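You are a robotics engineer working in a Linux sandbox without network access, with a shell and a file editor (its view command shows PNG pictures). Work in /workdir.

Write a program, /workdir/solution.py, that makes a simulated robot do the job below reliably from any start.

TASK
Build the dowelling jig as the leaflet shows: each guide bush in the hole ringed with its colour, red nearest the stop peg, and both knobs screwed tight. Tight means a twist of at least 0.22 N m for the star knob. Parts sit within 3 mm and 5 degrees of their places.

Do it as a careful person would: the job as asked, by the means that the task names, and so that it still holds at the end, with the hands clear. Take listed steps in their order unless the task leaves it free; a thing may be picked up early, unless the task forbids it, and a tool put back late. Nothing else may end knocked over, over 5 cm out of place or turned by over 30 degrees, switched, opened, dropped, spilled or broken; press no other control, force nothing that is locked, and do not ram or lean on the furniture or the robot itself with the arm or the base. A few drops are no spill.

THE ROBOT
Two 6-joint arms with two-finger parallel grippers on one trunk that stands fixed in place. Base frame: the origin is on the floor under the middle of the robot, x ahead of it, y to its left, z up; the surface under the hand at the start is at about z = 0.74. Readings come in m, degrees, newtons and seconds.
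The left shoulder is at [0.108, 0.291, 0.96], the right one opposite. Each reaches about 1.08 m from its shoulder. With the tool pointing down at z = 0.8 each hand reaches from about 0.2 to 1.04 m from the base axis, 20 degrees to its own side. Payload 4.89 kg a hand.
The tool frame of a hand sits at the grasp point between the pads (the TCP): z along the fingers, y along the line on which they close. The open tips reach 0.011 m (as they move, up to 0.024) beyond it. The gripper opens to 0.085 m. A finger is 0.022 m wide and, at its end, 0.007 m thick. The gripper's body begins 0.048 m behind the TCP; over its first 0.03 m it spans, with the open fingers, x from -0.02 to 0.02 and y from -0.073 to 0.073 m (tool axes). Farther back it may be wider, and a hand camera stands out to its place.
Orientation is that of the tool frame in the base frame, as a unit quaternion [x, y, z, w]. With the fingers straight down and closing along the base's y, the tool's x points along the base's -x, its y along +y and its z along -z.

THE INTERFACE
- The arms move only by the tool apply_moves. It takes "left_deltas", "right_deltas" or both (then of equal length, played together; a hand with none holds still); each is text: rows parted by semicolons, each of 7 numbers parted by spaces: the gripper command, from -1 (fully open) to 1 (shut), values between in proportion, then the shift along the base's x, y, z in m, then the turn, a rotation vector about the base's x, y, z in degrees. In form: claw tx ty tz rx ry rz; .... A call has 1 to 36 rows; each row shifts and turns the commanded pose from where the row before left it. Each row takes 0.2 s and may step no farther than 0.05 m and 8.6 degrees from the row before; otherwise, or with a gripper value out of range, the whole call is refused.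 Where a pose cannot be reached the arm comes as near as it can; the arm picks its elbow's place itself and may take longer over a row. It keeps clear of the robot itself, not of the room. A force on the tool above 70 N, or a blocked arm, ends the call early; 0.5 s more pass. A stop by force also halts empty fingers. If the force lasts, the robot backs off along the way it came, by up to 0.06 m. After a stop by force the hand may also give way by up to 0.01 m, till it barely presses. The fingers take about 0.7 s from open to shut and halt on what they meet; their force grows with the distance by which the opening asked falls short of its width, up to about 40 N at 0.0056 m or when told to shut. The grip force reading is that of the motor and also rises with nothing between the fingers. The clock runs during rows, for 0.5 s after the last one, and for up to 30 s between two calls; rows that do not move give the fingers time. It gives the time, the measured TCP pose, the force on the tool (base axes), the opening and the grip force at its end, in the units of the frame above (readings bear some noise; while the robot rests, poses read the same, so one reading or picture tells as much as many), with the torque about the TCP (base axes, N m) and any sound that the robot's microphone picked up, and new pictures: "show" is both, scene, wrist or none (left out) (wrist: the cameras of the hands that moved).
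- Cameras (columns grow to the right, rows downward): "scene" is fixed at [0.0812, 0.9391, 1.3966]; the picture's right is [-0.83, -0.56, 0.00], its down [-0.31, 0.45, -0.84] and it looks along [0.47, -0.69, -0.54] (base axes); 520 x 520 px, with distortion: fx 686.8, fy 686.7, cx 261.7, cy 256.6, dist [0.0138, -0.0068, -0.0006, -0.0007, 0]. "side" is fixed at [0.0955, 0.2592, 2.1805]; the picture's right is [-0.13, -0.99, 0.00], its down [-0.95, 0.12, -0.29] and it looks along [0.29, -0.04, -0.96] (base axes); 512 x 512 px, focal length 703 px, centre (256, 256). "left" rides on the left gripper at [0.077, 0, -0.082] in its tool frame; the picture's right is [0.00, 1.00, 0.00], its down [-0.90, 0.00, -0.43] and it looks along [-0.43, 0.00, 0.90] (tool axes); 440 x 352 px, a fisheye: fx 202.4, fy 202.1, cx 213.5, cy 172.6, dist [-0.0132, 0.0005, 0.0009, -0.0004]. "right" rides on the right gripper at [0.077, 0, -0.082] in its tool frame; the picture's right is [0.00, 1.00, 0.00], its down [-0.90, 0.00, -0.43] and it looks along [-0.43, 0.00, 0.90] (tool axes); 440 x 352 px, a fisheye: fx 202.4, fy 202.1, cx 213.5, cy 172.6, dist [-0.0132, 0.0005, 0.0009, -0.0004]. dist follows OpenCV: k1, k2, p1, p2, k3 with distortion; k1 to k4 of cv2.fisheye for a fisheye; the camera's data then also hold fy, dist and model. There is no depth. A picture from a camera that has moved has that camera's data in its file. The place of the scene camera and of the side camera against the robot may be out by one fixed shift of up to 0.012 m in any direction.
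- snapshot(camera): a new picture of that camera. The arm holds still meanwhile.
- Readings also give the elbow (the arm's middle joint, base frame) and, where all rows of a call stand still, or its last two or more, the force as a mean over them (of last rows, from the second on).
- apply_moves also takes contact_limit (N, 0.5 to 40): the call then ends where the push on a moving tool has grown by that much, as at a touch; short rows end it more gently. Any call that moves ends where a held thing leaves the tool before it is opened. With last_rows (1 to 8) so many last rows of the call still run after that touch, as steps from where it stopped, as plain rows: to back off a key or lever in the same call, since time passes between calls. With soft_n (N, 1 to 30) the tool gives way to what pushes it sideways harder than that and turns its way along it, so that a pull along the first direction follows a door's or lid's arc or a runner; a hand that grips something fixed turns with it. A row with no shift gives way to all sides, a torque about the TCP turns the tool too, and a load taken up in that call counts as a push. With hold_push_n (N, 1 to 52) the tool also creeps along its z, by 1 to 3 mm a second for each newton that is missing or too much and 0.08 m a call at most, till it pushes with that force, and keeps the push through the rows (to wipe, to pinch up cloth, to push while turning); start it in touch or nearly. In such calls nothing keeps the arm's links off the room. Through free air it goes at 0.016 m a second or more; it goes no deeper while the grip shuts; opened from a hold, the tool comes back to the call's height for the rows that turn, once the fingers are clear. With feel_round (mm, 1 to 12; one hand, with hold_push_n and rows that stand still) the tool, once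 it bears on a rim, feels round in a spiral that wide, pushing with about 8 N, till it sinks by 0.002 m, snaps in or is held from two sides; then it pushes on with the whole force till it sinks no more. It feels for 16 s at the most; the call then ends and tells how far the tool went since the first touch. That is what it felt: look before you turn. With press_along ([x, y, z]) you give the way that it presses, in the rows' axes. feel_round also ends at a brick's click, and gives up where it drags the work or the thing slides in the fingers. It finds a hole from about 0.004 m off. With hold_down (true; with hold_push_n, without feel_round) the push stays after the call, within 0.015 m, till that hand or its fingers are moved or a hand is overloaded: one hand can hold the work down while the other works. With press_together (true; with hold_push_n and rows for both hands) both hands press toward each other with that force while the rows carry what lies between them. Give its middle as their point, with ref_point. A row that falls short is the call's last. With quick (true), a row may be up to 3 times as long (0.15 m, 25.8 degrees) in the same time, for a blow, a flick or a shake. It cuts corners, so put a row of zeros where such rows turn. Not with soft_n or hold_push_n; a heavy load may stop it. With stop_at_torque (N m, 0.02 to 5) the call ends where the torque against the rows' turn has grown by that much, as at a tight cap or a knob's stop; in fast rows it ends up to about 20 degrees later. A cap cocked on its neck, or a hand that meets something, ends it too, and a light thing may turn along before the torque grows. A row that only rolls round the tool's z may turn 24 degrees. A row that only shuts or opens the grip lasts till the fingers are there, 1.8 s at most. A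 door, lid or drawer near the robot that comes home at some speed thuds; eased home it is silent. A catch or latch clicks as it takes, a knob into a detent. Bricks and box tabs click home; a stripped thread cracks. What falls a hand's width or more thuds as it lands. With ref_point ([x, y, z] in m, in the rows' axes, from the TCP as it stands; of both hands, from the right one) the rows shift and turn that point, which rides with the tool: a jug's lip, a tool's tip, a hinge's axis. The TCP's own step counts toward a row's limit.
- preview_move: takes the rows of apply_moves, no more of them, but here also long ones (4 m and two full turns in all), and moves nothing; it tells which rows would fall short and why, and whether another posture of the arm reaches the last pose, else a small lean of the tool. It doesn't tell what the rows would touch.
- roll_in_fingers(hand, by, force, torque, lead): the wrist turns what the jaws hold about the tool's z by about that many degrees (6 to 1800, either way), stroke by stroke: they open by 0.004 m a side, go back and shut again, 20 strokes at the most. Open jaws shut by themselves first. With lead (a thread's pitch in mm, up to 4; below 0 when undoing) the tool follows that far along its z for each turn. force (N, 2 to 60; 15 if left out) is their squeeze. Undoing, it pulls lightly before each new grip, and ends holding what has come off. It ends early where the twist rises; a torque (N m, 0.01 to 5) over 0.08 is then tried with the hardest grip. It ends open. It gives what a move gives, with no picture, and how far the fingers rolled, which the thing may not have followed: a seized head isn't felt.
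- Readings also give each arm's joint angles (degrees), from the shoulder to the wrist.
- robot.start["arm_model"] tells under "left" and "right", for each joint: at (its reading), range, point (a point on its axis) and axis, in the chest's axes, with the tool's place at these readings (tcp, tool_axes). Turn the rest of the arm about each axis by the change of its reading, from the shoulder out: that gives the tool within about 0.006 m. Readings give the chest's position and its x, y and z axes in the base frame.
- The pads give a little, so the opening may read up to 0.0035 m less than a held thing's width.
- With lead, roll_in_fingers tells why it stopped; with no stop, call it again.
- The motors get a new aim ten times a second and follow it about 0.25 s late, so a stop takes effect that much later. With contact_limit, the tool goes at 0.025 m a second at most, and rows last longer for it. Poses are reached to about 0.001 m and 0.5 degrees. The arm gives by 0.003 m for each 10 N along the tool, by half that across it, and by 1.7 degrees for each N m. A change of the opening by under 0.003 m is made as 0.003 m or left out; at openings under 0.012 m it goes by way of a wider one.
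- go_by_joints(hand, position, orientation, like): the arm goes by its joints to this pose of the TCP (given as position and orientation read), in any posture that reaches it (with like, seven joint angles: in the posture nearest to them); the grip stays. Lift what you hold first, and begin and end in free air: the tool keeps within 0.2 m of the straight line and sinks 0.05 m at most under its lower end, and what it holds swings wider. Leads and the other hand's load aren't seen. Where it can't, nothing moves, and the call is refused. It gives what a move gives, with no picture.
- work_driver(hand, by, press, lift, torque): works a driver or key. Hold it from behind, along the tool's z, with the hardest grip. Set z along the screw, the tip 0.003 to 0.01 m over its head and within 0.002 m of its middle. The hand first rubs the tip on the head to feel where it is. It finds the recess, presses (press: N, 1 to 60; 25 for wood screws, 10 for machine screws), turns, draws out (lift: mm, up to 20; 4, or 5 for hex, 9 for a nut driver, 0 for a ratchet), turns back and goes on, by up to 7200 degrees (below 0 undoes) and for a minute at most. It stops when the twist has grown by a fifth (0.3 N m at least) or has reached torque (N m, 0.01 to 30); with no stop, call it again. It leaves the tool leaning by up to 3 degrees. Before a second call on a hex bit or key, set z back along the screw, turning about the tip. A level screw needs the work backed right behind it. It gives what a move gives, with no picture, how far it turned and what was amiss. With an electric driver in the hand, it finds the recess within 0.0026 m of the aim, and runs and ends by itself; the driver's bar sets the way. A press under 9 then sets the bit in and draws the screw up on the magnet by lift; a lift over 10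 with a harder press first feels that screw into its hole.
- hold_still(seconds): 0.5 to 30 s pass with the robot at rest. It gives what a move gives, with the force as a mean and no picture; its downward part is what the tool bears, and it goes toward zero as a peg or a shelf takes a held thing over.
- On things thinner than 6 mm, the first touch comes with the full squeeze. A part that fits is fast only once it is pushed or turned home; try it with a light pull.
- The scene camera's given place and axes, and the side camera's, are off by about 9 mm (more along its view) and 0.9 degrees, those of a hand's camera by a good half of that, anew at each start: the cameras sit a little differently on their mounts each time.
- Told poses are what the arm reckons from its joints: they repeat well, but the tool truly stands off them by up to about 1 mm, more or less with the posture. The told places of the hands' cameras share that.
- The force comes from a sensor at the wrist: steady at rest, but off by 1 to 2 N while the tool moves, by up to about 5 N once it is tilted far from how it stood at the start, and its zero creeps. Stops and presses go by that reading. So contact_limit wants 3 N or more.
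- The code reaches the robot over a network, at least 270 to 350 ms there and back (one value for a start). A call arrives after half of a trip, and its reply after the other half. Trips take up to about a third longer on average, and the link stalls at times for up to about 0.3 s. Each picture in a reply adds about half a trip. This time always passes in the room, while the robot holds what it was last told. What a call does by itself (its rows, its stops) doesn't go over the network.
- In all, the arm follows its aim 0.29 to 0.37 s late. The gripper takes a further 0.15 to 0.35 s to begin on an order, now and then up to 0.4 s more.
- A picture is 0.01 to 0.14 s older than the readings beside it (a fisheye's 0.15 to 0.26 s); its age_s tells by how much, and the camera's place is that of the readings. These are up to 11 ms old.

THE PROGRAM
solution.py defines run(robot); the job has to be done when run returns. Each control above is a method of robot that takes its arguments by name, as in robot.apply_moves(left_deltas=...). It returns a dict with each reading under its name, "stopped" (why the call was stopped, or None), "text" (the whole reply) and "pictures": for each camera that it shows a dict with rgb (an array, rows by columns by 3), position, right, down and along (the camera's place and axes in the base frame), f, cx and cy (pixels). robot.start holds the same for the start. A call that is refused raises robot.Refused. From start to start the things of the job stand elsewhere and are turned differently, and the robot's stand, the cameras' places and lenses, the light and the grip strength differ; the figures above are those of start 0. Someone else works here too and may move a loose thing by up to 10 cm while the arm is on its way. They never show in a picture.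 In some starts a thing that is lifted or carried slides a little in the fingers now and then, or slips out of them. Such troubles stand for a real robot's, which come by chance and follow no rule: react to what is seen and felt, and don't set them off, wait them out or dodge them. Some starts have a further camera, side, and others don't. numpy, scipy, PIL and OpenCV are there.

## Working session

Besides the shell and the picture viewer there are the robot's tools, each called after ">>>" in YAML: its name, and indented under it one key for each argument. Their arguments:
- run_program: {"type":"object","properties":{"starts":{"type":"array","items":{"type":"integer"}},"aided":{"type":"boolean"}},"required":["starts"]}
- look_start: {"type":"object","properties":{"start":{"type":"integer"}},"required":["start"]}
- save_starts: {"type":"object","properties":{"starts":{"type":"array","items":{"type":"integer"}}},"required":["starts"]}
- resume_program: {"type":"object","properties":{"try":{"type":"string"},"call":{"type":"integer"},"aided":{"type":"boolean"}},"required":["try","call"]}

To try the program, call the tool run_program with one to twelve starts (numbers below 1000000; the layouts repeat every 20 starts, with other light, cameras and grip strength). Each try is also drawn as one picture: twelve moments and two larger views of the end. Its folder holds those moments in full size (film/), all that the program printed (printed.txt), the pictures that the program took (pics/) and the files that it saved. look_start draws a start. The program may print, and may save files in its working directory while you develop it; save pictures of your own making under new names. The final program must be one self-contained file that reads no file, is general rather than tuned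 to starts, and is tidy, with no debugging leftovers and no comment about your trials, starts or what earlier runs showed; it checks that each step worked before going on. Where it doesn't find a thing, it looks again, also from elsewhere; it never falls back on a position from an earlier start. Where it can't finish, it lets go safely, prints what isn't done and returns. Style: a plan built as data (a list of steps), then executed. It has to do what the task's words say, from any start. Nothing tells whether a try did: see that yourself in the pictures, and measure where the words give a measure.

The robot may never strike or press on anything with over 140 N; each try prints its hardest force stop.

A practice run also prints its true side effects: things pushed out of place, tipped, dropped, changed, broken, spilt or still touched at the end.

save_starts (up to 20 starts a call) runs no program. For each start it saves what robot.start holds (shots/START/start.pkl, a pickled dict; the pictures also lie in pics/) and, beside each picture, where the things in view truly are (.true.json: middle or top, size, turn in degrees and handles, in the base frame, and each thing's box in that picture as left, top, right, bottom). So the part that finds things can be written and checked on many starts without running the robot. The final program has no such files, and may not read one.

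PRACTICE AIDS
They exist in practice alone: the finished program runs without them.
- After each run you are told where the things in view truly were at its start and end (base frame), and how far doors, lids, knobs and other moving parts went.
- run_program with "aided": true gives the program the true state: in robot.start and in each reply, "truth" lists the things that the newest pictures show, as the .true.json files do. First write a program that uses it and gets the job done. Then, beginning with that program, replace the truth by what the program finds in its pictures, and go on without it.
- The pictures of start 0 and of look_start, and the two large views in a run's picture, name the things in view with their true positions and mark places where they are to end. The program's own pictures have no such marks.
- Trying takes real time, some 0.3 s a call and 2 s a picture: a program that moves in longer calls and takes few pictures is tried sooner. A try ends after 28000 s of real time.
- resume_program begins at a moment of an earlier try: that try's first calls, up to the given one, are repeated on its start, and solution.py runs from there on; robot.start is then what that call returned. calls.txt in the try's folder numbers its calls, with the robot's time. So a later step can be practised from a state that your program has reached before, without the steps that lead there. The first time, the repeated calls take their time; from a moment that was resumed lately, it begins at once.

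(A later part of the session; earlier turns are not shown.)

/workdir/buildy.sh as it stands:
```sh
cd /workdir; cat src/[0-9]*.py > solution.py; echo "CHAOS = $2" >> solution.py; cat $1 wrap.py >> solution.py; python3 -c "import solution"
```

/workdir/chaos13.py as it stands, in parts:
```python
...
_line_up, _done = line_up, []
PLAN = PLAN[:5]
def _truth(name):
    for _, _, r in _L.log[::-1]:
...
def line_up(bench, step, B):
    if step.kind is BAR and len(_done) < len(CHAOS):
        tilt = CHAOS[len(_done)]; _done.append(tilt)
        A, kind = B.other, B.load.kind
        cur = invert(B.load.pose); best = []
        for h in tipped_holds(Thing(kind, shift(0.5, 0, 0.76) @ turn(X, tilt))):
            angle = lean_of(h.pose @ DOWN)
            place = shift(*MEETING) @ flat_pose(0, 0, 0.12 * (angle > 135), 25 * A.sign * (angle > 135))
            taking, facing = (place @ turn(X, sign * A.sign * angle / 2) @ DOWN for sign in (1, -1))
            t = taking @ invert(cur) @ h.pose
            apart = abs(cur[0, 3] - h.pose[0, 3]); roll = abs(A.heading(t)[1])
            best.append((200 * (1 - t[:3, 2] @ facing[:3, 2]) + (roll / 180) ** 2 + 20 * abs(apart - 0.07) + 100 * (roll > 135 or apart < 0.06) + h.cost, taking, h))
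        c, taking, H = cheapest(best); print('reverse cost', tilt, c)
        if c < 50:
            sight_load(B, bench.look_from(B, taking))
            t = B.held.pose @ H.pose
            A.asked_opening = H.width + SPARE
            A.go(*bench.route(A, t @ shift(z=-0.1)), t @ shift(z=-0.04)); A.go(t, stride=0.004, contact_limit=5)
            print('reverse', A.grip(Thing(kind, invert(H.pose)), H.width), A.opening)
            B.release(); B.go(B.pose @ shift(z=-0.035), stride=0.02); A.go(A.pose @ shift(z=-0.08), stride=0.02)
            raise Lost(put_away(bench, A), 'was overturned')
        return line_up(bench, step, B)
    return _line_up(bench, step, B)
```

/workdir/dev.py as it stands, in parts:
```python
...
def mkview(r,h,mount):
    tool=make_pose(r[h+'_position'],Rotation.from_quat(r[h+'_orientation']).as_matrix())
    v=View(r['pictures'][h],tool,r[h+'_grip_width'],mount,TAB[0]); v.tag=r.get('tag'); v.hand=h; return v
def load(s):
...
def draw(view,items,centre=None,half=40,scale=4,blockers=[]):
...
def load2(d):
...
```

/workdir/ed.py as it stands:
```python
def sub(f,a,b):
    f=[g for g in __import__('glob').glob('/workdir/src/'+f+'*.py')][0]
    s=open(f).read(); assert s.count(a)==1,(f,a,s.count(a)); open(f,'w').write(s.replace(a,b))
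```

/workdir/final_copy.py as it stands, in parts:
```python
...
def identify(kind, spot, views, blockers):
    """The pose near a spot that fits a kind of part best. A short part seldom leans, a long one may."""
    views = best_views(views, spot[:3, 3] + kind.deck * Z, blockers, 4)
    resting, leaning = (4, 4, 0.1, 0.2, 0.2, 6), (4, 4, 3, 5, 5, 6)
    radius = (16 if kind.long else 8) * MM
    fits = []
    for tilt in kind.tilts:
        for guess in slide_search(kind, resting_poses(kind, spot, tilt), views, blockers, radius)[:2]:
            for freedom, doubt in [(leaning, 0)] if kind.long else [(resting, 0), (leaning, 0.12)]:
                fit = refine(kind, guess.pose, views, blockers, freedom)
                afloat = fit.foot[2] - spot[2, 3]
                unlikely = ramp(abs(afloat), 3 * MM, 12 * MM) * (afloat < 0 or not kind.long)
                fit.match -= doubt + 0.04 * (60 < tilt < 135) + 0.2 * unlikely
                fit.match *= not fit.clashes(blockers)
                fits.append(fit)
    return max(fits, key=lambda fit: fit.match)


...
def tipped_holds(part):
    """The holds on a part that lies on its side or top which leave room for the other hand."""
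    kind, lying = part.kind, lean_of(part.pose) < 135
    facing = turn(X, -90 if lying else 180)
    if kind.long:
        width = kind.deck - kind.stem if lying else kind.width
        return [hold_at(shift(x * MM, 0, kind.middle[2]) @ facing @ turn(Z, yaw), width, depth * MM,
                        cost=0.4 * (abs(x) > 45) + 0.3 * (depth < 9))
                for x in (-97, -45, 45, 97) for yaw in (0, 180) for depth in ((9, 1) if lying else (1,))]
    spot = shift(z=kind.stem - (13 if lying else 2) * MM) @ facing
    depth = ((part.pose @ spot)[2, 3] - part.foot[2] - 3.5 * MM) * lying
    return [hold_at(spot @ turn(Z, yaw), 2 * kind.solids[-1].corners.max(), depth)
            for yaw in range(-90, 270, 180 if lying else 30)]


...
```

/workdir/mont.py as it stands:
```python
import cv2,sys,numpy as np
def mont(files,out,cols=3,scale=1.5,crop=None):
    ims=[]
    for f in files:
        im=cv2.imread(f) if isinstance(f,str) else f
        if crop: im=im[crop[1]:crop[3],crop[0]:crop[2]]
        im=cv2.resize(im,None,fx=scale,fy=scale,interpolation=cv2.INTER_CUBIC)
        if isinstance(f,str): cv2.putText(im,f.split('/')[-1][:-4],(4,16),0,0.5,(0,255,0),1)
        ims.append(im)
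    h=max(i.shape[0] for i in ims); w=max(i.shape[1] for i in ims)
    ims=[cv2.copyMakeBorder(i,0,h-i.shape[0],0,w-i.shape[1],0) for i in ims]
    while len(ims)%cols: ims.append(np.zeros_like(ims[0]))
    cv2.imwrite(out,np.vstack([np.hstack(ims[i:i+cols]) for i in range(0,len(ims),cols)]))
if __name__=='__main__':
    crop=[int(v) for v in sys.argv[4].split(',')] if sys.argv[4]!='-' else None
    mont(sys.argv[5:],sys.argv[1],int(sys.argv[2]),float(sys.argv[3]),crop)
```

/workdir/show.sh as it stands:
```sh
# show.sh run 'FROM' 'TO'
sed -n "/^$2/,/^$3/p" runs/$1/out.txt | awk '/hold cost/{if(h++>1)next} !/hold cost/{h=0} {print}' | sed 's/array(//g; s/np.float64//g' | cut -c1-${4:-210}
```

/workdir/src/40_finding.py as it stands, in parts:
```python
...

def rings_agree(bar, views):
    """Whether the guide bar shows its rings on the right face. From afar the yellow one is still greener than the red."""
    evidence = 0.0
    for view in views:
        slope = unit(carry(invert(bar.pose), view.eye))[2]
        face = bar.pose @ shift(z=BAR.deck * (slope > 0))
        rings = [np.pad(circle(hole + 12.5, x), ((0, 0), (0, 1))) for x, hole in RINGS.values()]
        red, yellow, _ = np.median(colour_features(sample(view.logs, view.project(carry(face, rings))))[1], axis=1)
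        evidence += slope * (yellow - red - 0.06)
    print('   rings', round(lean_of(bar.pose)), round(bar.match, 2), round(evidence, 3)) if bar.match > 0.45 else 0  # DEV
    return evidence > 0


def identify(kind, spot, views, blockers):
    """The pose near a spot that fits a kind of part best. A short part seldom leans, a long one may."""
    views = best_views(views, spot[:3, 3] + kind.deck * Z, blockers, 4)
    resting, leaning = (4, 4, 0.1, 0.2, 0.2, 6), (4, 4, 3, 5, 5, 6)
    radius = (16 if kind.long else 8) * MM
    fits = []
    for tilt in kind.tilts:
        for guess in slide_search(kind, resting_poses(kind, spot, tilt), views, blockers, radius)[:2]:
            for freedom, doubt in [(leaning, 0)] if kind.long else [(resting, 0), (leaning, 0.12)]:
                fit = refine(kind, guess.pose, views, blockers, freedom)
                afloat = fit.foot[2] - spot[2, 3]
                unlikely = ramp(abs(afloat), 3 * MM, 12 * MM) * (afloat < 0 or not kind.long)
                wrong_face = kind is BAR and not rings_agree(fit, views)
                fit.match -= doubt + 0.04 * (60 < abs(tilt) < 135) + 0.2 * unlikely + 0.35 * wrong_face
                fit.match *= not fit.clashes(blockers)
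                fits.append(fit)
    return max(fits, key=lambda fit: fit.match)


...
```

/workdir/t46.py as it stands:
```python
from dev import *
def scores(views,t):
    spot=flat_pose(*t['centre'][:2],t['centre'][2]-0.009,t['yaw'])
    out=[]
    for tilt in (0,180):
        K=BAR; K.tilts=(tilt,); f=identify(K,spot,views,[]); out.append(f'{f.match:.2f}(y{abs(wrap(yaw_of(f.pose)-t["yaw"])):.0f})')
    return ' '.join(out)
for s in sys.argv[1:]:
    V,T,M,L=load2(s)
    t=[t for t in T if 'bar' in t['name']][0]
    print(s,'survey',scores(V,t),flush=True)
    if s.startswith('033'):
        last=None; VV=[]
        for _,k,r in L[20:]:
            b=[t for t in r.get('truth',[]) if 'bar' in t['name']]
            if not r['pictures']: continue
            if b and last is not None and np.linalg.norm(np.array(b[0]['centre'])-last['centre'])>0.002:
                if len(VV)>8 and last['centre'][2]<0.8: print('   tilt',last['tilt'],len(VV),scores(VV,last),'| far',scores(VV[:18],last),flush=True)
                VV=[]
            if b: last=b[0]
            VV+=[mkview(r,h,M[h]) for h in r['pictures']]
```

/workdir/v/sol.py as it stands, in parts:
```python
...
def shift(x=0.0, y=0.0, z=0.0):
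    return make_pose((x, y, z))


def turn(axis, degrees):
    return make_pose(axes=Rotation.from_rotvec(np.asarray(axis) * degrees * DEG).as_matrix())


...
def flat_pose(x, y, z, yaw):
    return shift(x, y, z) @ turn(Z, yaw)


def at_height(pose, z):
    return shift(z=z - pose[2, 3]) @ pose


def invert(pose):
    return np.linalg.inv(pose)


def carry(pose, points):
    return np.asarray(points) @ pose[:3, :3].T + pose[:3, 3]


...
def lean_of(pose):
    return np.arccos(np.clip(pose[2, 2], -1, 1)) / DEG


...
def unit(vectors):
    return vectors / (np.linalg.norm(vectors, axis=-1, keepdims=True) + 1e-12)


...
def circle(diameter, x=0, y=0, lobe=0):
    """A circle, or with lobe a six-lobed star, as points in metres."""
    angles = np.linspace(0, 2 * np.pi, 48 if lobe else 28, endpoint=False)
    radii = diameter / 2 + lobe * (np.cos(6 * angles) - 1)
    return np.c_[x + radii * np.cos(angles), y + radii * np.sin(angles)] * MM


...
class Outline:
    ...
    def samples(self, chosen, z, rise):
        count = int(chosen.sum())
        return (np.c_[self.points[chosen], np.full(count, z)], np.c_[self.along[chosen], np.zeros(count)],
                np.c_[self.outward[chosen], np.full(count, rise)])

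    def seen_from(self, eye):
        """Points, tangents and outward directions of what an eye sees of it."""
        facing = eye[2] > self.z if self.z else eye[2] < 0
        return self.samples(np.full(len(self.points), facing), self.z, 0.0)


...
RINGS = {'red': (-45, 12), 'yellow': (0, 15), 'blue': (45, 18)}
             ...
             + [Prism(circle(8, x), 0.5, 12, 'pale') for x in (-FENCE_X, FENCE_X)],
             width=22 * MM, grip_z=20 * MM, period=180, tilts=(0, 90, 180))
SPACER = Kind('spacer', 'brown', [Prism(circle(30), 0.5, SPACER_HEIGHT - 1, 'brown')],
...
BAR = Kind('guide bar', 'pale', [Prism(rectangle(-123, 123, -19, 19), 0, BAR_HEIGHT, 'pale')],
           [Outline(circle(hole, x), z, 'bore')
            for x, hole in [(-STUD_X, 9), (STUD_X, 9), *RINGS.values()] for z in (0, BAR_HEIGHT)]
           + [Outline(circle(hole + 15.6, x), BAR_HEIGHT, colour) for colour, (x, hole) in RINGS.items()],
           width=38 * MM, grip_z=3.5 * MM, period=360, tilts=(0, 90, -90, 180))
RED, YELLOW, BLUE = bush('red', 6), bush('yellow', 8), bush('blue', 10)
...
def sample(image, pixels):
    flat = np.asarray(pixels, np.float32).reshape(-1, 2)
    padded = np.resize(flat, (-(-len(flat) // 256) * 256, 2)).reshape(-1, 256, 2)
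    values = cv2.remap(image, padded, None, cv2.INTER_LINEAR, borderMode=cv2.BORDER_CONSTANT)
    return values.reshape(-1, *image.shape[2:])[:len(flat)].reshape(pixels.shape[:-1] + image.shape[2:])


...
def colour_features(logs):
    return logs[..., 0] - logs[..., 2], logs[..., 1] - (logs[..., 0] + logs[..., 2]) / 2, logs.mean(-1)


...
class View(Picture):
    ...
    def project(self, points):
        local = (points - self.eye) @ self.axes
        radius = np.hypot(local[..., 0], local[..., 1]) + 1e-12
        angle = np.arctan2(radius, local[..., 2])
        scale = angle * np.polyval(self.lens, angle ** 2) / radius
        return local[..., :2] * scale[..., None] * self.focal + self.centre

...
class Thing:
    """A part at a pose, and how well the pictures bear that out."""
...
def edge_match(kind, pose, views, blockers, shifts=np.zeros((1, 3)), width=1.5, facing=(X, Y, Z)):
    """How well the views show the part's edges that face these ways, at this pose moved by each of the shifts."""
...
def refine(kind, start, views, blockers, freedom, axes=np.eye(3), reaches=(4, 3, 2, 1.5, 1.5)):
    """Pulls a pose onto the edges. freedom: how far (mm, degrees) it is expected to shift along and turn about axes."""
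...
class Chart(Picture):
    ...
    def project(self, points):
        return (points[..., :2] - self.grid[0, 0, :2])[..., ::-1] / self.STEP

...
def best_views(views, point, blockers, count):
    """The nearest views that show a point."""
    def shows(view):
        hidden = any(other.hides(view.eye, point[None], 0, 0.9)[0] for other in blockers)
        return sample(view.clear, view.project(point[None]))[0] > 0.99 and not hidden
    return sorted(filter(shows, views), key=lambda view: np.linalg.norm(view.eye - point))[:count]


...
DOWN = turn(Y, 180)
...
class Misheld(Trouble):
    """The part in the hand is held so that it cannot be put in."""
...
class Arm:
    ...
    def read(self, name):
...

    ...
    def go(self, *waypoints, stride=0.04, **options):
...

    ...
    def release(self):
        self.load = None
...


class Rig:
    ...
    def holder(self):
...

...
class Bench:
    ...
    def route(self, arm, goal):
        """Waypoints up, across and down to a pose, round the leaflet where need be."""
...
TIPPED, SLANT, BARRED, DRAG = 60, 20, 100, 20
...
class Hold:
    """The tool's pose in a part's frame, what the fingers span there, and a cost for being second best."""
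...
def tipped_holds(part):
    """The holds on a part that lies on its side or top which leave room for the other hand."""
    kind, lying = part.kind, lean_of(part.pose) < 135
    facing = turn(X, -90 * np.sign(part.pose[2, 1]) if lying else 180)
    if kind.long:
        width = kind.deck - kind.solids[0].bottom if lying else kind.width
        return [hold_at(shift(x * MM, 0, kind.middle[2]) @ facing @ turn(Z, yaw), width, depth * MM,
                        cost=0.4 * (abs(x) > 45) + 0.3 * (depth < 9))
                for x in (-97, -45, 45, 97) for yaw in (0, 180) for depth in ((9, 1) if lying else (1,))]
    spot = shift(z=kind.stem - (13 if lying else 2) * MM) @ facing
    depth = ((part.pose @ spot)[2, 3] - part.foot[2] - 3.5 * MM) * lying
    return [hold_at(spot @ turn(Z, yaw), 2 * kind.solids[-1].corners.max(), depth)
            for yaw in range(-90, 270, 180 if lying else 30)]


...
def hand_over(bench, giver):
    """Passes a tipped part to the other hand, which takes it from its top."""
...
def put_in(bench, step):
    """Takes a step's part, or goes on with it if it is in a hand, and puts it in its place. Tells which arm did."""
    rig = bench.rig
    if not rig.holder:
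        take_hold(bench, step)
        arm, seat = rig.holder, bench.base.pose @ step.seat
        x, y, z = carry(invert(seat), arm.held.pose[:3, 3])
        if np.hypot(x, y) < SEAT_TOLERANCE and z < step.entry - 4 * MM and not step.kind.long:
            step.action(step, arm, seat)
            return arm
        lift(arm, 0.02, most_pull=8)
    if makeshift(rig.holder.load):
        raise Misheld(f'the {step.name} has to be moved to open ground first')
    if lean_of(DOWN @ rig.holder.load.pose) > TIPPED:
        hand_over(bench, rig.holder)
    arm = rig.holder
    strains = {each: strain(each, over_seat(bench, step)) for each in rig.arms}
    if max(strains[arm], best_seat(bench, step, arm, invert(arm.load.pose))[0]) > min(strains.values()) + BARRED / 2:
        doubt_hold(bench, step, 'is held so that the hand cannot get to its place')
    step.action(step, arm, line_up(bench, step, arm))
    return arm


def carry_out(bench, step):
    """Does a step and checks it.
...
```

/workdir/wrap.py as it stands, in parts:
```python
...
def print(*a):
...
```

>>> run_program:
  starts: [208,219]
  aided: true

```text
start 208: the program ran to its end; ended at 1274 s after 205 calls; force stops 0; side effects: none; picture: runs/034_start208/film.png
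truly, at the start (base frame, m): black jig base middle [0.609, 0.102, 0.787], turned -14.0 degrees; stop peg middle [0.715, 0.229, 0.758], turned 178.0 degrees; cherry fence middle [0.365, 0.105, 0.759], turned -84.0 degrees; red guide bush middle [0.675, -0.048, 0.753], turned 52.0 degrees; yellow guide bush middle [0.581, 0.335, 0.753], turned 145.0 degrees; blue guide bush middle [0.517, 0.374, 0.753], turned 48.0 degrees; maple guide bar middle [0.698, 0.452, 0.749], turned 70.0 degrees; walnut spacer middle [0.549, -0.107, 0.757], turned -32.0 degrees; wide washer middle [0.47, -0.173, 0.763], turned -90.0 degrees; walnut spacer middle [0.634, -0.135, 0.757], turned 93.0 degrees; wide washer middle [0.47, -0.237, 0.763], turned -90.0 degrees; star knob middle [0.434, -0.106, 0.751], turned -23.0 degrees; star knob middle [0.48, -0.356, 0.751], turned -94.0 degrees
truly, at the end (base frame, m): black jig base middle [0.609, 0.103, 0.787], turned -14.0 degrees; stop peg middle [0.544, 0.136, 0.768], turned -106.0 degrees; cherry fence middle [0.622, 0.151, 0.771], turned -14.0 degrees; red guide bush middle [0.675, -0.049, 0.753], turned 52.0 degrees; yellow guide bush middle [0.581, 0.335, 0.753], turned 145.0 degrees; blue guide bush middle [0.517, 0.374, 0.753], turned 48.0 degrees; maple guide bar middle [0.614, 0.121, 0.807], turned -14.0 degrees; walnut spacer middle [0.513, 0.148, 0.781], turned -88.0 degrees; wide washer middle [0.47, -0.173, 0.763], turned -90.0 degrees; walnut spacer middle [0.716, 0.096, 0.781], turned 151.0 degrees; wide washer middle [0.47, -0.237, 0.763], turned -90.0 degrees; star knob middle [0.434, -0.106, 0.751], turned -23.0 degrees; star knob middle [0.48, -0.356, 0.751], turned -94.0 degrees
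Trouble: an arm fell short of its way. | Trouble: the guide bar was overturned. | Trouble: no guide bar is to be seen. | Trouble: no guide bar is to be seen. | The jig is built.

start 219: the program ran to its end; ended at 1196 s after 223 calls; force stops 0; side effects: none; picture: runs/034_start219/film.png
truly, at the start (base frame, m): black jig base middle [0.733, -0.063, 0.787], turned -95.0 degrees; stop peg middle [0.783, 0.382, 0.758], turned -94.0 degrees; cherry fence middle [0.532, 0.169, 0.759], turned -92.0 degrees; red guide bush middle [0.681, 0.152, 0.753], turned -71.0 degrees; yellow guide bush middle [0.588, 0.023, 0.753], turned 118.0 degrees; blue guide bush middle [0.511, -0.046, 0.753], turned -71.0 degrees; maple guide bar middle [0.616, 0.465, 0.749], turned 54.0 degrees; walnut spacer middle [0.612, -0.158, 0.757], turned -114.0 degrees; wide washer middle [0.52, -0.173, 0.763], turned -90.0 degrees; walnut spacer middle [0.569, -0.341, 0.757], turned -63.0 degrees; wide washer middle [0.52, -0.237, 0.763], turned -90.0 degrees; star knob middle [0.437, -0.074, 0.751], turned -143.0 degrees; star knob middle [0.809, -0.305, 0.751], turned -118.0 degrees
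truly, at the end (base frame, m): black jig base middle [0.734, -0.063, 0.787], turned -95.0 degrees; stop peg middle [0.756, 0.007, 0.768], turned 171.0 degrees; cherry fence middle [0.783, -0.067, 0.771], turned -95.0 degrees; red guide bush middle [0.681, 0.152, 0.753], turned -71.0 degrees; yellow guide bush middle [0.577, 0.028, 0.75], turned 94.0 degrees; blue guide bush middle [0.511, -0.046, 0.753], turned -71.0 degrees; maple guide bar middle [0.754, -0.065, 0.807], turned -95.0 degrees; walnut spacer middle [0.762, 0.039, 0.781], turned 66.0 degrees; wide washer middle [0.52, -0.173, 0.763], turned -90.0 degrees; walnut spacer middle [0.745, -0.17, 0.781], turned -69.0 degrees; wide washer middle [0.52, -0.237, 0.763], turned -90.0 degrees; star knob middle [0.437, -0.074, 0.751], turned -143.0 degrees; star knob middle [0.809, -0.305, 0.751], turned -118.0 degrees
Trouble: an arm fell short of its way. | Trouble: the guide bar was overturned. | Trouble: no guide bar is to be seen. | Trouble: no guide bar is to be seen. | Trouble: the guide bar was overturned. | The jig is built.
```

```bash
cd /workdir; for s in 208 219; do bash show.sh 034_start$s 'GUIDE BAR' 'XXX' | grep -v rings | cut -c1-230; done
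```

```text
GUIDE BAR 82 346.8
  hold cost 0.04 left 57 [-25.    0.   26.3] 48
  seen 0.77 [0.32 0.29] 0
  seen 0.78 [-0.28  0.01] 0
  at [ 0.28 -0.04 -0.21] None
  grip 0.0379 41.3
reverse cost 180 0.3932976816967683
  load 0.51 [-0.76  0.54  1.51] [0.05 1.46 0.17] 0.0379
Trouble: an arm fell short of its way.
reverse cost 90 400.06089489169733
reverse cost -90 0.06402190248218395
  load 0.72 [-0.03  0.1   3.02] [ 0.02  2.19 -0.19] 0.0379
  grip 0.018 42.1
reverse True 0.018
  free [(0.23), (0.28), (0.32), (0.34), (0.39)]
Trouble: the guide bar was overturned.
guide bar [(0.29, [554.01, -30.1 , 759.  ]), 90)]
  again [(0.28, [553.33, -30.09, 759.  ]), 90), (0.11, [715.08,   3.91, 772.83]), 180), (0.11, [582.75, 270.92, 777.  ]), 90)]
guide bar [(0.28, [553.33, -30.09, 759.  ]), 90)]
  again [(0.27, [553.37, -30.04, 759.  ]), 90), (0.13, [714.26,   3.43, 772.83]), 180)]
guide bar [(0.27, [553.37, -30.04, 759.  ]), 90)]
  again [(0.24, [553.38, -30.06, 759.  ]), 90), (0.2, [583.96, 279.14, 767.  ]), 180)]
NOT FOUND [([553., -30., 759.]), 90, 0.0)]
Trouble: no guide bar is to be seen.
guide bar [(0.27, [554.06, -30.03, 759.  ]), 90)]
  again [(0.27, [553.58, -30.1 , 759.  ]), 90), (0.17, [583.07, 280.41, 767.  ]), 180), (0.12, [715.46,   4.18, 772.83]), 180)]
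guide bar [(0.27, [553.58, -30.1 , 759.  ]), 90)]
  again [(0.26, [553.32, -30.  , 759.  ]), 90), (0.17, [583.07, 280.41, 767.  ]), 180)]
guide bar [(0.26, [553.32, -30.  , 759.  ]), 90), (0.2, [584.38, 278.77, 767.  ]), 180)]
  again [(0.25, [553.31, -30.03, 759.  ]), 90), (0.19, [585.61, 271.7 , 770.53]), 180)]
NOT FOUND [([553., -30., 759.]), 90, 0.0)]
Trouble: no guide bar is to be seen.
guide bar [(0.27, [554.16, -30.12, 759.  ]), 90)]
  again [(0.27, [553.72, -29.97, 759.  ]), 90), (0.13, [583.52, 279.2 , 767.  ]), 180), (0.11, [550.86, 184.42, 772.83]), 180)]
guide bar [(0.27, [553.72, -29.97, 759.  ]), 90)]
  again [(0.27, [553.42, -29.93, 759.  ]), 90), (0.13, [583.52, 279.2 , 767.  ]), 180)]
guide bar [(0.27, [553.42, -29.93, 759.  ]), 90)]
  again [(0.26, [553.35, -29.87, 759.  ]), 90), (0.2, [583.92, 279.12, 767.  ]), 180)]
FOUND guide bar 0.26 [553.35 -29.87 759.  ] 90 0 put 90 0 [0.   0.11 0.17] true [([553., -30., 759.]), 90, 0.0)]
  hold cost 0.03 right -28 [ 45.   -15.15   9.  ] 28
  seen 0.97 [-3.43  0.26] 90
  seen 0.99 [ 0.77 -0.07] 90
  at [0.2  0.6  0.36] None
  grip 0.018 41.8
  load 0.87 [0.94 1.14 0.26] [0.2  0.8  0.16] 0.018
  meet [-1.07  0.44  0.6 ] [-0.37  0.02 -0.12] None [10.3, 20.2, 0.0, 114.8, 145.0, 45.8, 14.6] [14.5, 15.4, 0.0, 123.1, 152.3, 46.2, 20.7]
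  grip 0.0379 41.6
reverse cost 90 400.034065467079
  load 0.78 [-3.11  0.76  0.47] [ 0.02 -0.11  0.6 ] 0.0379
  jig 0.46 [0.26 1.02] -0.14 [0.03]
  load 0.82 [-0.2  -0.18  0.15] [-0.05 -0.07 -0.07] 0.0379
  jig 0.45 [0.06 0.25] -0.04 [0.03]
  lowered [ 0.52 -0.47  0.49] [ 0.02 -0.05  0.18] [0.3, 0.7, 0.3] 0.0 0.0379 ['stopped in rowthe tool changed by as much as was a']
  lowered [ 0.52 -0.47  0.39] [ 0.02 -0.05  0.18] [-0.4, 1.0, 4.9] -0.01 0.0379 []
  pushed [ 0.81 -0.45  0.4 ] [-0.09 -0.06  0.18] [-1.8, 1.8, 10.4] -0.01 0.0379 []
  jig 0.35 [-0.02 -0.07] 0.28 [0.21]
  placed 0.74 [ 0.83 -0.51  0.74] 1.3
The jig is built.
GUIDE BAR 75 318.1
  hold cost 0.10 left 37 [-25.    0.   26.3] 48
  seen 0.92 [ 0.25 -0.58] 0
  seen 0.91 [0.05 0.11] 0
  at [-0.25 -0.14 -0.2 ] None
  grip 0.0381 37.8
reverse cost 180 0.39286136269462124
  load 0.71 [ 0.69  0.02 -0.48] [-0.01 -0.31  0.15] 0.0381
Trouble: an arm fell short of its way.
reverse cost 90 400.05560431704066
reverse cost -90 0.05111755769951791
  load 0.81 [-0.15  0.3  -0.01] [ 0.03  0.27 -0.03] 0.0381
  grip 0.018 38.1
reverse True 0.018
  free [(0.24), (0.29), (0.4), (1.33), (2.34)]
Trouble: the guide bar was overturned.
guide bar [(0.24, [615.61, -45.79, 756.  ]), 170)]
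  again [(0.2, [615.63, -41.93, 753.97]), 170), (0.19, [629.17, 278.89, 767.  ]), 180), (0.16, [ 522.65, -162.9 ,  767.  ]), 180)]
guide bar []
guide bar []
NOT FOUND [([602., -44., 759.]), 90, 89.0)]
Trouble: no guide bar is to be seen.
guide bar [(0.23, [615.71, -46.06, 755.65]), 170)]
  again [(0.2, [615.47, -43.49, 753.76]), 169), (0.2, [628.76, 279.  , 767.  ]), 180), (0.14, [483.45, 206.54, 772.69]), 180)]
guide bar []
guide bar []
NOT FOUND [([602., -44., 759.]), 90, 89.0)]
Trouble: no guide bar is to be seen.
guide bar [(0.27, [601.88, -44.65, 759.  ]), 90), (0.22, [628.75, 279.33, 767.  ]), 180)]
  again [(0.39, [602.32, -44.03, 759.  ]), 90), (0.21, [628.86, 278.4 , 767.  ]), 180), (0.18, [494.14, 191.18, 777.  ]), 90)]
guide bar [(0.39, [602.32, -44.03, 759.  ]), 90)]
  again [(0.45, [602.19, -43.65, 759.  ]), 90), (0.21, [628.86, 278.4 , 767.  ]), 180)]
FOUND guide bar 0.45 [602.19 -43.65 759.  ] 90 89 put 90 90 [  1.59 179.91  -1.15] true [([602., -44., 759.]), 90, 89.0)]
  hold cost 0.05 left 119 [45.   15.15  9.  ] 28
  seen 0.98 [-1.38 -3.86] 90
  seen 0.99 [0.28 0.6 ] 90
  at [ 0.39  0.1  -0.44] None
  grip 0.018 38.2
  load 0.92 [-0.    0.52 -0.22] [0.09 0.16 0.  ] 0.018
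  meet [-0.91  0.4   0.37] [-0.21  0.07  0.11] None [10.4, 20.0, 0.0, 114.8, 144.8, 45.9, 14.8] [14.8, 15.3, 0.0, 122.5, 151.3, 46.9, 20.2]
  grip 0.0381 37.2
reverse cost 90 0.030111484097849774
  load 0.49 [-2.56  0.73 -1.43] [ 0.04 -0.11  0.53] 0.0381
  grip 0.018 38.0
reverse True 0.018
  free [(0.23), (0.28), (0.42), (1.26), (2.41)]
Trouble: the guide bar was overturned.
guide bar [(0.43, [539.52,  46.52, 759.  ]), 90)]
  again [(0.41, [539.73,  46.6 , 759.  ]), 90), (0.17, [ 522.46, -131.77,  749.  ]), 180), (0.15, [627.86, 278.55, 767.  ]), 180)]
FOUND guide bar 0.41 [539.73  46.6  759.  ] 90 -90 put 90 -90 [   0.59 -179.92   -0.38] true [([540.,  46., 759.]), 90, -90.0)]
  hold cost 0.05 left 115 [-45.   -15.15   9.  ] 28
  seen 0.98 [-0.49 -3.55] 90
  seen 0.99 [-0.13 -0.26] 90
  at [ 0.89  1.02 -0.35] None
  grip 0.018 38.3
  load 0.92 [ 0.52  0.41 -0.27] [ 0.07 -0.05 -0.07] 0.018
  meet [-1.22  0.58 -0.03] [ 0.02 -0.08 -0.04] None [10.3, 19.9, 0.0, 115.0, 145.1, 46.0, 14.6] [14.9, 15.5, 0.0, 122.7, 152.5, 46.9, 20.4]
  grip 0.0381 37.5
  load 0.83 [-2.41 -0.28 -1.12] [-0.02 -0.13  0.21] 0.0381
  jig 0.59 [ 1.6  -0.15] -0.06 [0.14]
  load 0.86 [0.05 0.07 0.19] [-0.01  0.07  0.09] 0.0381
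  jig 0.48 [ 0.15 -0.01] 0.07 [0.15]
  lowered [ 0.31 -0.18 33.3 ] [-0.12  0.33 -0.34] [-0.6, 0.8, -1.1] -0.04 0.0381 ['stopped in rowthe tool changed by as much as was a']
  lowered [ 0.28 -0.49  0.21] [-0.01 -0.08  0.15] [-0.4, 0.4, 3.1] -0.01 0.0381 []
  lowered [ 0.32 -0.45  0.17] [ 0.07 -0.15  0.15] [-1.3, 0.0, 7.0] 0.01 0.0381 []
  pushed [ 0.31 -0.38  0.18] [ 0.23 -0.14  0.15] [-2.1, -0.6, 10.9] 0.02 0.0381 []
  jig 0.74 [-1.19  0.1 ] 0.32 [0.17]
  placed 0.87 [0.01 0.89 0.21] 1.0
The jig is built.
```

```bash
cd /workdir; cat > t49.py <<'E'
from dev import *
ims=[]
for d,P in (('034_start208',flat_pose(0.5535,-0.030,0.759,0)),('034_start219',flat_pose(0.602,-0.044,0.759,89))):
    V,T,M,L=load2(d); VV=[]
    for _,k,r in L[80:]:
        b=[t for t in r.get('truth',[]) if 'bar' in t['name']]
        if r['pictures'] and b and np.linalg.norm(np.array(b[0]['centre'])-P[:3,3])<0.003: VV+=[mkview(r,h,M[h]) for h in r['pictures']]
    VV=VV[:22]
    vs=best_views(VV,P[:3,3],[],4)
    for tilt in (90,-90):
        pose=P@turn(X,tilt)@shift(z=-0.009)
        f=refine(BAR,pose,vs,[],(4,4,3,5,5,6)); out=[]
        for view in vs:
            slope = unit(carry(invert(f.pose), view.eye))[2]
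            face = f.pose @ shift(z=BAR.deck * (slope > 0))
            rings = [np.pad(circle(hole + 12.5, x), ((0, 0), (0, 1))) for x, hole in RINGS.values()]
            red, yellow, _ = np.median(colour_features(sample(view.logs, view.project(carry(face, rings))))[1], axis=1)
            out.append((slope,yellow-red,edge_match(BAR,f.pose,[view],[])[0]))
        print(d,tilt,round(f.match,2),np.array(out).ravel())
    ims.append(np.hstack([draw(v,[],P[:3,3],90,2) for v in vs]))
cv2.imwrite('v/m.png',np.vstack(ims))
E
python3 t49.py
```

```text
034_start208 90 0.27 [-0.22  0.2   0.27 -0.22  0.19  0.24  0.31  0.    0.27  0.31 -0.    0.3 ]
034_start208 -90 0.31 [ 0.31  0.2   0.26  0.3   0.19  0.24 -0.22  0.    0.37 -0.23 -0.    0.42]
034_start219 90 0.51 [ 0.02 -0.01  0.93  0.07  0.    0.96 -0.11  0.06  0.4  -0.08  0.05  0.45]
034_start219 -90 0.38 [ 0.07 -0.    0.93  0.02  0.    0.96  0.17  0.06  0.28  0.14  0.04  0.32]
```

View /workdir/v/m.png

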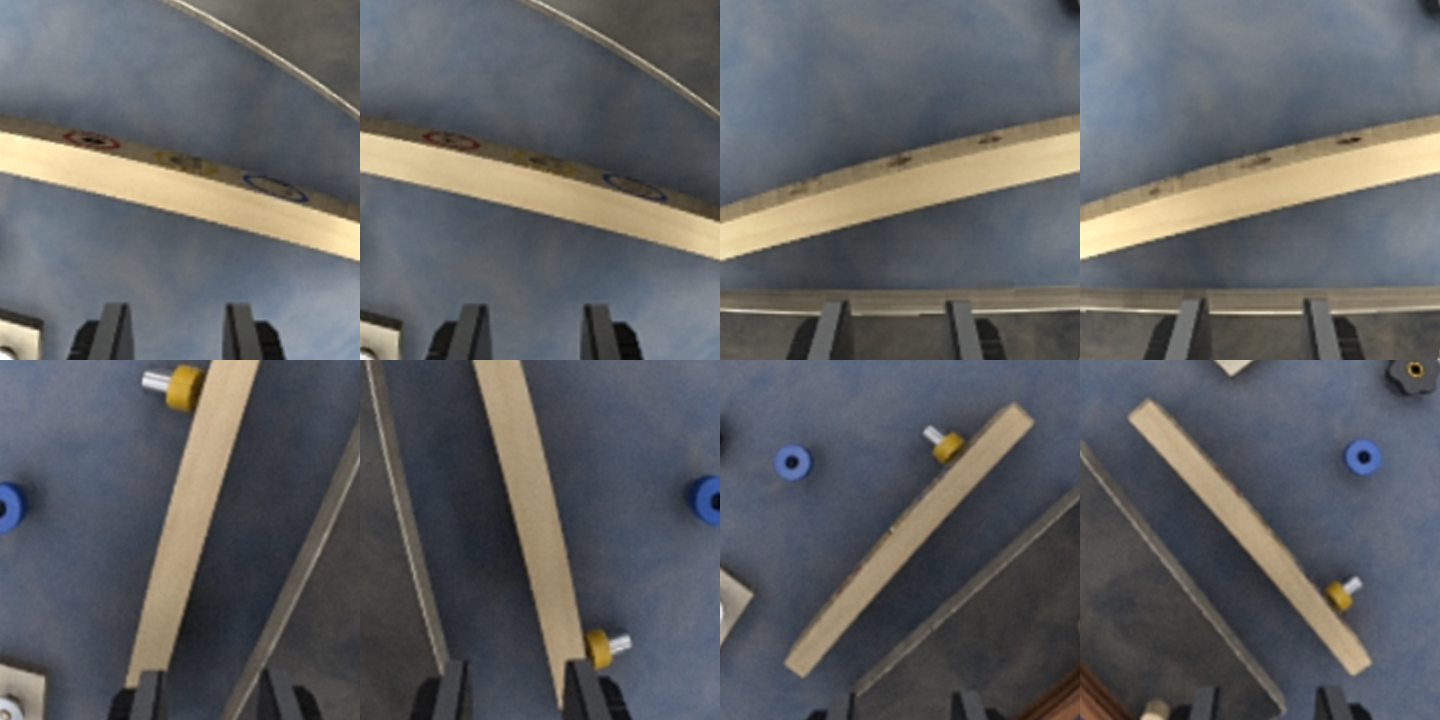

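```bash
cd /workdir; python3 - <<'E'
from ed import sub
sub('10',"tilts=(0, 90, -90, 180))","tilts=(0, 90, 180))")
sub('10','''        """Points, tangents and outward directions of what an eye sees of it."""
        facing = eye[2] > self.z if self.z else eye[2] < 0
        return self.samples(np.full(len(self.points), facing), self.z, 0.0)''','''        """Points, tangents and outward directions of what an eye sees of it, which is nothing at a grazing angle."""
        height = eye[2] - self.z if self.z else -eye[2]
        return self.samples(np.full(len(self.points), height > 0.33 * np.linalg.norm(eye)), self.z, 0.0)''')
sub('40',"wrong_face = kind is BAR and not rings_agree(fit, views)","wrong_face = kind is BAR and tilt != 90 and not rings_agree(fit, views)")
sub('40',"(60 < abs(tilt) < 135)","(60 < tilt < 135)")
s=open('src/40_finding.py').read()
a=s.index('def rings_agree('); b=s.index("def identify(")
s=s[:a]+'''def shows_rings(bar, views):
    """Whether the rings are on the face of a guide bar that is up. Even from afar the yellow is greener than the red."""
    face = bar.pose @ shift(z=BAR.deck * (lean_of(bar.pose) < 90))
    rings = carry(face, [np.pad(circle(hole + 12.5, x), ((0, 0), (0, 1))) for x, hole in RINGS.values()])
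    red, yellow, _ = np.median([colour_features(sample(view.logs, view.project(rings)))[1] for view in views], (0, 2))
    print('   rings', round(lean_of(bar.pose)), round(bar.match, 2), round(yellow - red, 3)) if bar.match > 0.45 else 0  # DEV
    return yellow - red > 0.05


'''+s[b:]
s=s.replace("wrong_face = kind is BAR and tilt != 90 and not rings_agree(fit, views)","wrong_face = kind is BAR and fit.match > 0 and tilt == 180 * shows_rings(fit, views)")
open('src/40_finding.py','w').write(s)
sub('70',"turn(X, -90 * np.sign(part.pose[2, 1]) if lying else 180)","turn(X, -90 if lying else 180)")
sub('80',"""    if lean_of(DOWN @ rig.holder.load.pose) > TIPPED:
        hand_over(bench, rig.holder)
""","""    tilt = lean_of(DOWN @ rig.holder.load.pose)
    if tilt > TIPPED:
        hand_over(bench, rig.holder)
    if step.kind is BAR and TIPPED < tilt < 135:
        raise Misheld(f'the {step.name} lay on its edge, and has to be laid flat to tell its faces apart')
""")
E
python3 -c "import dev"; sed -i 's/^from dev import \*/from dev import *\nBAR.tilts=BAR.tilts/' t49.py; python3 - <<'E'
import re
s=open('/workdir/t49.py').read()
a=s.index('    for tilt in (90,-90):'); b=s.index('    ims.append')
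s=s[:a]+"    f=identify(BAR,at_height(P,0.74),VV,[]); print(d,f.match,f.middle,lean_of(f.pose))\n"+s[b:]
open('/workdir/t49.py','w').write(s)
E
python3 t49.py | grep -v rings
export OMP_NUM_THREADS=1 OPENBLAS_NUM_THREADS=1
(python3 t46.py 033_start208 033_start219 028_start20{0,1,2,3,4,7,9} > v/a.txt 2>&1 &) ; sleep 5; timeout 500 python3 t46.py 033_start207 031_start2{05,06,08,10,11,12,13,14,15,16,17,18} > v/b.txt 2>&1; sleep 20; cat v/a.txt v/b.txt | grep -v rings | tr '\n' ';' | sed 's/(y[01])//g; s/survey//g; s/0.._start//g';  echo; cat v/a.txt v/b.txt | grep rings | awk '{printf "%.2f\n", $4}' | sort -n | uniq -c | awk '{printf "%s:%s ",$2,$1}'
```

```text
034_start208 0.6146426202295638 [ 0.56 -0.03  0.76] 89.89421378586651
034_start219 0.8803579096817896 [ 0.6  -0.04  0.76] 90.44668673308709
208  0.55 0.36;   tilt 0 79 0.75 0.44 | far 0.38 0.19;   tilt 180 22 0.21 0.81 | far 0.18 0.75;   tilt 180 24 0.19 0.78 | far 0.25 0.84;   tilt 180 24 0.18 0.77 | far 0.25 0.84;   tilt 180 23 0.20 0.80 | far 0.19 0.76;219  0.65 0.45;   tilt 0 52 0.87 0.58 | far 0.83 0.58;   tilt 180 22 0.27 0.91 | far 0.26 0.84;   tilt 0 22 0.91 0.56 | far 0.69 0.49;   tilt 0 24 0.93 0.58 | far 0.77 0.55;200  0.46 0.29;201  0.75 0.48;202  0.60 0.40;203  0.70 0.49;204  0.80 0.52;207  0.65 0.44;209  0.68 0.45;207  0.64 0.44;   tilt 0 208 0.78 0.46 | far 0.63 0.44;   tilt 0 24 0.80 0.45 | far 0.63 0.43;   tilt 180 24 0.18 0.80 | far 0.22 0.80;   tilt 0 24 0.80 0.45 | far 0.63 0.45;205  0.78 0.53;206  0.71 0.43;208  0.55 0.35;210  0.69 0.48;211  0.50 0.31;212  0.81 0.53;213  0.70 0.47;214  0.64 0.42;215  0.66 0.46;216  0.64 0.49;217  0.82 0.53;218  0.67 0.45;
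-0.00:12 0.00:32 0.01:4 0.13:2 0.14:4 0.16:4 0.18:1 0.23:6 0.24:2 0.26:7 0.28:4 0.29:7 0.30:17 0.31:4 0.32:4 0.33:4 0.34:4 0.37:4 0.38:8 0.40:12 0.42:4 0.47:8 0.48:5 0.49:3 0.50:4 0.51:6 0.52:2 0.54:4 0.59:4 0.63:4 0.73:4 
```

```bash
cd /workdir; python3 - <<'E'
s=open('chaos13.py').read()
s=s.replace("PLAN = PLAN[:5]\n","_carry = carry_out\ndef carry_out(bench, step):\n    if PLAN.index(step) in (2, 3, 4): _carry(bench, step)\n")
s=s.replace("""            A.go(*bench.route(A, t @ shift(z=-0.1)), t @ shift(z=-0.04)); A.go(t, stride=0.004, contact_limit=5)
""","""            B.go(taking @ shift(z=-0.1)); A.go(*bench.route(A, t)); B.go(taking @ shift(z=-0.04)); B.go(taking, stride=0.004, contact_limit=5)
""")
s=s.replace("B.release(); B.go(B.pose @ shift(z=-0.035), stride=0.02); A.go(A.pose @ shift(z=-0.08), stride=0.02)","B.release(); B.go(B.pose @ shift(z=-0.1), stride=0.02)")
s=s.replace("for h in tipped_holds(Thing(kind, shift(0.5, 0, 0.76) @ turn(X, tilt))):","for h in [Hold(shift(z=0.009) @ turn(Z, e) @ shift(z=-0.009) @ h.pose, h.width, h.cost) for e in (0, 180) for h in tipped_holds(Thing(kind, shift(0.5, 0, 0.76) @ turn(X, tilt)))]:")
open('chaos13.py','w').write(s)
E
bash buildy.sh chaos13.py "[180, 90, 90]"
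```

```text
(no output)
```

>>> run_program:
  starts: [203,211]
  aided: true

```text
start 203: the program ran to its end; ended at 549 s after 117 calls; force stops 0; side effects: none; picture: runs/035_start203/film.png
truly, at the start (base frame, m): black jig base middle [0.495, -0.04, 0.787], turned -90.0 degrees; stop peg middle [0.279, 0.273, 0.758], turned 81.0 degrees; cherry fence middle [0.335, 0.13, 0.765], turned -90.0 degrees; red guide bush middle [0.427, 0.136, 0.753], turned 156.0 degrees; yellow guide bush middle [0.645, -0.106, 0.753], turned -112.0 degrees; blue guide bush middle [0.387, -0.12, 0.753], turned -22.0 degrees; maple guide bar middle [0.627, 0.324, 0.749], turned -87.0 degrees; walnut spacer middle [0.461, -0.379, 0.757], turned 48.0 degrees; wide washer middle [0.37, -0.273, 0.763], turned -90.0 degrees; walnut spacer middle [0.581, -0.263, 0.757], turned 125.0 degrees; wide washer middle [0.37, -0.337, 0.763], turned -90.0 degrees; star knob middle [0.468, -0.282, 0.751], turned -12.0 degrees; star knob middle [0.299, -0.317, 0.751], turned 108.0 degrees; dowelling jig leaflet middle [0.793, -0.061, 0.873], turned -91.0 degrees
truly, at the end (base frame, m): black jig base middle [0.495, -0.04, 0.787], turned -90.0 degrees; stop peg middle [0.279, 0.273, 0.758], turned 81.0 degrees; cherry fence middle [0.335, 0.13, 0.765], turned -90.0 degrees; red guide bush middle [0.427, 0.136, 0.753], turned 156.0 degrees; yellow guide bush middle [0.645, -0.106, 0.753], turned -112.0 degrees; blue guide bush middle [0.387, -0.12, 0.753], turned -22.0 degrees; maple guide bar middle [0.557, 0.005, 0.773], turned 24.0 degrees; walnut spacer middle [0.515, -0.144, 0.781], turned 105.0 degrees; wide washer middle [0.37, -0.273, 0.763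], turned -90.0 degrees; walnut spacer middle [0.515, 0.066, 0.781], turned -178.0 degrees; wide washer middle [0.37, -0.337, 0.763], turned -90.0 degrees; star knob middle [0.468, -0.282, 0.751], turned -12.0 degrees; star knob middle [0.299, -0.317, 0.751], turned 108.0 degrees; dowelling jig leaflet middle [0.793, -0.061, 0.873], turned -91.0 degrees
Trouble: the spacer is not where it was. | Trouble: the guide bar slipped out of the fingers. | Trouble: the guide bar slipped out of the fingers. | File "solution.py", line 1716, in put_away
    tool = free_place(bench, arm)
  File "solution.py", line 1698, in free_place
    for yaw in range(-90, 91, 45) if arm.load.kind.long else [90]:
                                     ^^^^^^^^^^^^^
AttributeError: 'NoneType' object has no attribute 'kind'

start 211: the program ran to its end; ended at 423 s after 99 calls; force stops 0; side effects: none; picture: runs/035_start211/film.png
truly, at the start (base frame, m): black jig base middle [0.695, 0.11, 0.787], turned -90.0 degrees; stop peg middle [0.798, 0.098, 0.758], turned -59.0 degrees; cherry fence middle [0.49, 0.322, 0.759], turned 89.0 degrees; red guide bush middle [0.64, 0.473, 0.753], turned -5.0 degrees; yellow guide bush middle [0.639, 0.358, 0.754], turned 125.0 degrees; blue guide bush middle [0.487, 0.159, 0.753], turned 90.0 degrees; maple guide bar middle [0.808, 0.438, 0.749], turned 16.0 degrees; walnut spacer middle [0.565, -0.055, 0.757], turned 34.0 degrees; wide washer middle [0.57, -0.123, 0.763], turned -90.0 degrees; walnut spacer middle [0.769, -0.079, 0.757], turned 39.0 degrees; wide washer middle [0.57, -0.187, 0.763], turned -90.0 degrees; star knob middle [0.819, -0.222, 0.751], turned -121.0 degrees; star knob middle [0.833, 0.012, 0.751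], turned -151.0 degrees
truly, at the end (base frame, m): black jig base middle [0.695, 0.11, 0.787], turned -90.0 degrees; stop peg middle [0.798, 0.098, 0.758], turned -59.0 degrees; cherry fence middle [0.49, 0.322, 0.759], turned 89.0 degrees; red guide bush middle [0.64, 0.473, 0.753], turned -5.0 degrees; yellow guide bush middle [0.639, 0.358, 0.754], turned 125.0 degrees; blue guide bush middle [0.481, 0.165, 0.753], turned 93.0 degrees; maple guide bar middle [0.469, 0.11, 0.749], turned 28.0 degrees; walnut spacer middle [0.716, 0.005, 0.781], turned -16.0 degrees; wide washer middle [0.57, -0.123, 0.763], turned -90.0 degrees; walnut spacer middle [0.716, 0.215, 0.781], turned 38.0 degrees; wide washer middle [0.57, -0.187, 0.763], turned -90.0 degrees; star knob middle [0.819, -0.222, 0.751], turned -121.0 degrees; star knob middle [0.833, 0.012, 0.751], turned -151.0 degrees
Trouble: the guide bar was overturned. | File "solution.py", line 1716, in put_away
    tool = free_place(bench, arm)
  File "solution.py", line 1698, in free_place
    for yaw in range(-90, 91, 45) if arm.load.kind.long else [90]:
                                     ^^^^^^^^^^^^^
AttributeError: 'NoneType' object has no attribute 'kind'
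```

```bash
cd /workdir; for s in 203 211; do bash show.sh 035_start$s 'GUIDE BAR' 'XXX' | grep -v "rings\|File\|\^\^" | cut -c1-230; done
```

```text
GUIDE BAR 57 250.0
  hold cost 0.04 left -94 [-25.    0.   26.3] 48
  seen 0.80 [ 0.23 -0.32] 0
  seen 0.85 [ 0.09 -0.14] 0
  at [ 0.17 -0.25  0.55] None
  grip 0.038 26.3
  DROP stopped in row 5 (left hand): the held thing left the tool; the commanded pose is now the measured one [628.54 324.49 768.72] 0.0273
Trouble: the guide bar slipped out of the fingers.
guide bar [(0.66, [629.74, 325.04, 749.  ]), 0), (0.23, [485.56, 181.79, 777.  ]), 90)]
  again [(0.73, [629.64, 325.07, 749.  ]), 0), (0.23, [493.  , 176.01, 777.  ]), 90), (0.12, [ 366.14, -252.4 ,  770.48]), 180)]
FOUND guide bar 0.73 [629.64 325.07 749.  ] 0 -87 put 0 -87 [-0.08 -0.24  0.02] true [([628., 325., 749.]), 0, -87.0)]
  hold cost 0.04 left -94 [-25.    0.   26.3] 48
  seen 0.79 [-0.21 -0.39] 0
  seen 0.84 [0.09 0.01] 0
  at [-0.48  0.46 -0.33] None
  grip 0.038 26.7
reverse cost 180 0.39762091804209654
  DROP stopped in row 6 (left hand): the held thing left the tool; the commanded pose is now the measured one [617.71 290.17 936.45] 0.0136
Trouble: the guide bar slipped out of the fingers.
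guide bar [(0.65, [627.93, 326.85, 749.  ]), 0), (0.22, [488.87, 182.05, 777.  ]), 90)]
  again [(0.72, [627.53, 326.63, 749.  ]), 0), (0.22, [493.2 , 176.27, 780.32]), 90), (0.1, [ 366.34, -357.62,  769.92]), 175)]
FOUND guide bar 0.72 [627.53 326.63 749.  ] 0 -81 put 8 -81 [ 7.44 -3.66  0.27] true [([626., 327., 749.]), 0, -81.0)]
  hold cost 0.04 left -88 [-25.    0.   26.3] 48
  seen 0.80 [ 0.16 -0.22] 0
  seen 0.84 [-0.16 -0.2 ] 0
  at [-0.31  0.54 -0.33] None
  grip 0.038 26.8
reverse cost 90 0.03629610946957952
  load 0.77 [-0.73  0.21 -0.05] [ 0.05 -0.11  0.5 ] 0.038
  grip 0.0 19.9
reverse False 0.0281
Traceback (most recent call last):
AttributeError: 'NoneType' object has no attribute 'kind'

GUIDE BAR 38 152.4
  hold cost 0.01 left 5 [-25.    0.   26.3] 48
  seen 0.80 [ 0.62 -0.05] 0
  seen 0.81 [-0.04  0.02] 0
  at [-0.03 -0.59 -0.22] None
  grip 0.0379 34.6
reverse cost 180 0.38822657026734736
  load 0.58 [ 0.25  0.3  -1.18] [ 0.03 -0.19  0.24] 0.0379
  grip 0.0379 34.5
reverse True 0.0379
  free [(0.4), (1.32), (2.41), (2.48), (5.44)]
Trouble: the guide bar was overturned.
guide bar [(0.87, [ 660.26, -197.15,  749.  ]), 180), (0.27, [541.05, 309.46, 777.  ]), 90), (0.22, [675.2, 331. , 767. ]), 180)]
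  again [(0.91, [ 660.3 , -196.96,  749.  ]), 180), (0.29, [540.3 , 238.18, 777.  ]), 90), (0.18, [669.35, 324.88, 777.87]), 88)]
FOUND guide bar 0.91 [ 660.3  -196.96  749.  ] 180 90 put 179 90 [ 0.57 -0.08  0.02] true [([ 659., -196.,  749.]), 180, 90.0)]
  hold cost 0.40 right 76 [ 45.   -0.  -12.8] 48
  seen 0.94 [-0.22  0.27] 180
  seen 0.92 [-0.08 -0.09] 180
  at [-0.08 -0.5   0.01] None
  grip 0.0379 35.0
  load 0.47 [-1.2   1.45  1.39] [ 0.09 -0.51  0.42] 0.0379
  meet [ 0.41 -0.41  0.39] [-0.03 -0.1   0.2 ] None [0.4, 32.8, 0.0, 126.9, 249.8, 25.3, 90.2] [7.0, 28.1, 0.0, 89.8, 27.6, 18.2, -89.9]
  grip 0.0379 34.3
reverse cost 90 0.03011148409784983
  load 0.74 [0.25 0.79 1.16] [ 0.09 -0.28  0.06] 0.0379
  grip 0.0 26.7
reverse False 0.0281
Traceback (most recent call last):
AttributeError: 'NoneType' object has no attribute 'kind'
```

```bash
cd /workdir; python3 - <<'E'
s=open('chaos13.py').read()
s=s.replace("""            B.go(taking @ shift(z=-0.1)); A.go(*bench.route(A, t)); B.go(taking @ shift(z=-0.04)); B.go(taking, stride=0.004, contact_limit=5)
""","""            A.go(*bench.route(A, t @ shift(z=-0.1)), t @ shift(z=-0.04)); A.go(t, stride=0.004, contact_limit=5)
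""")
open('chaos13.py','w').write(s)
E
bash buildy.sh chaos13.py "[90, 90]"
```

```text
(no output)
```

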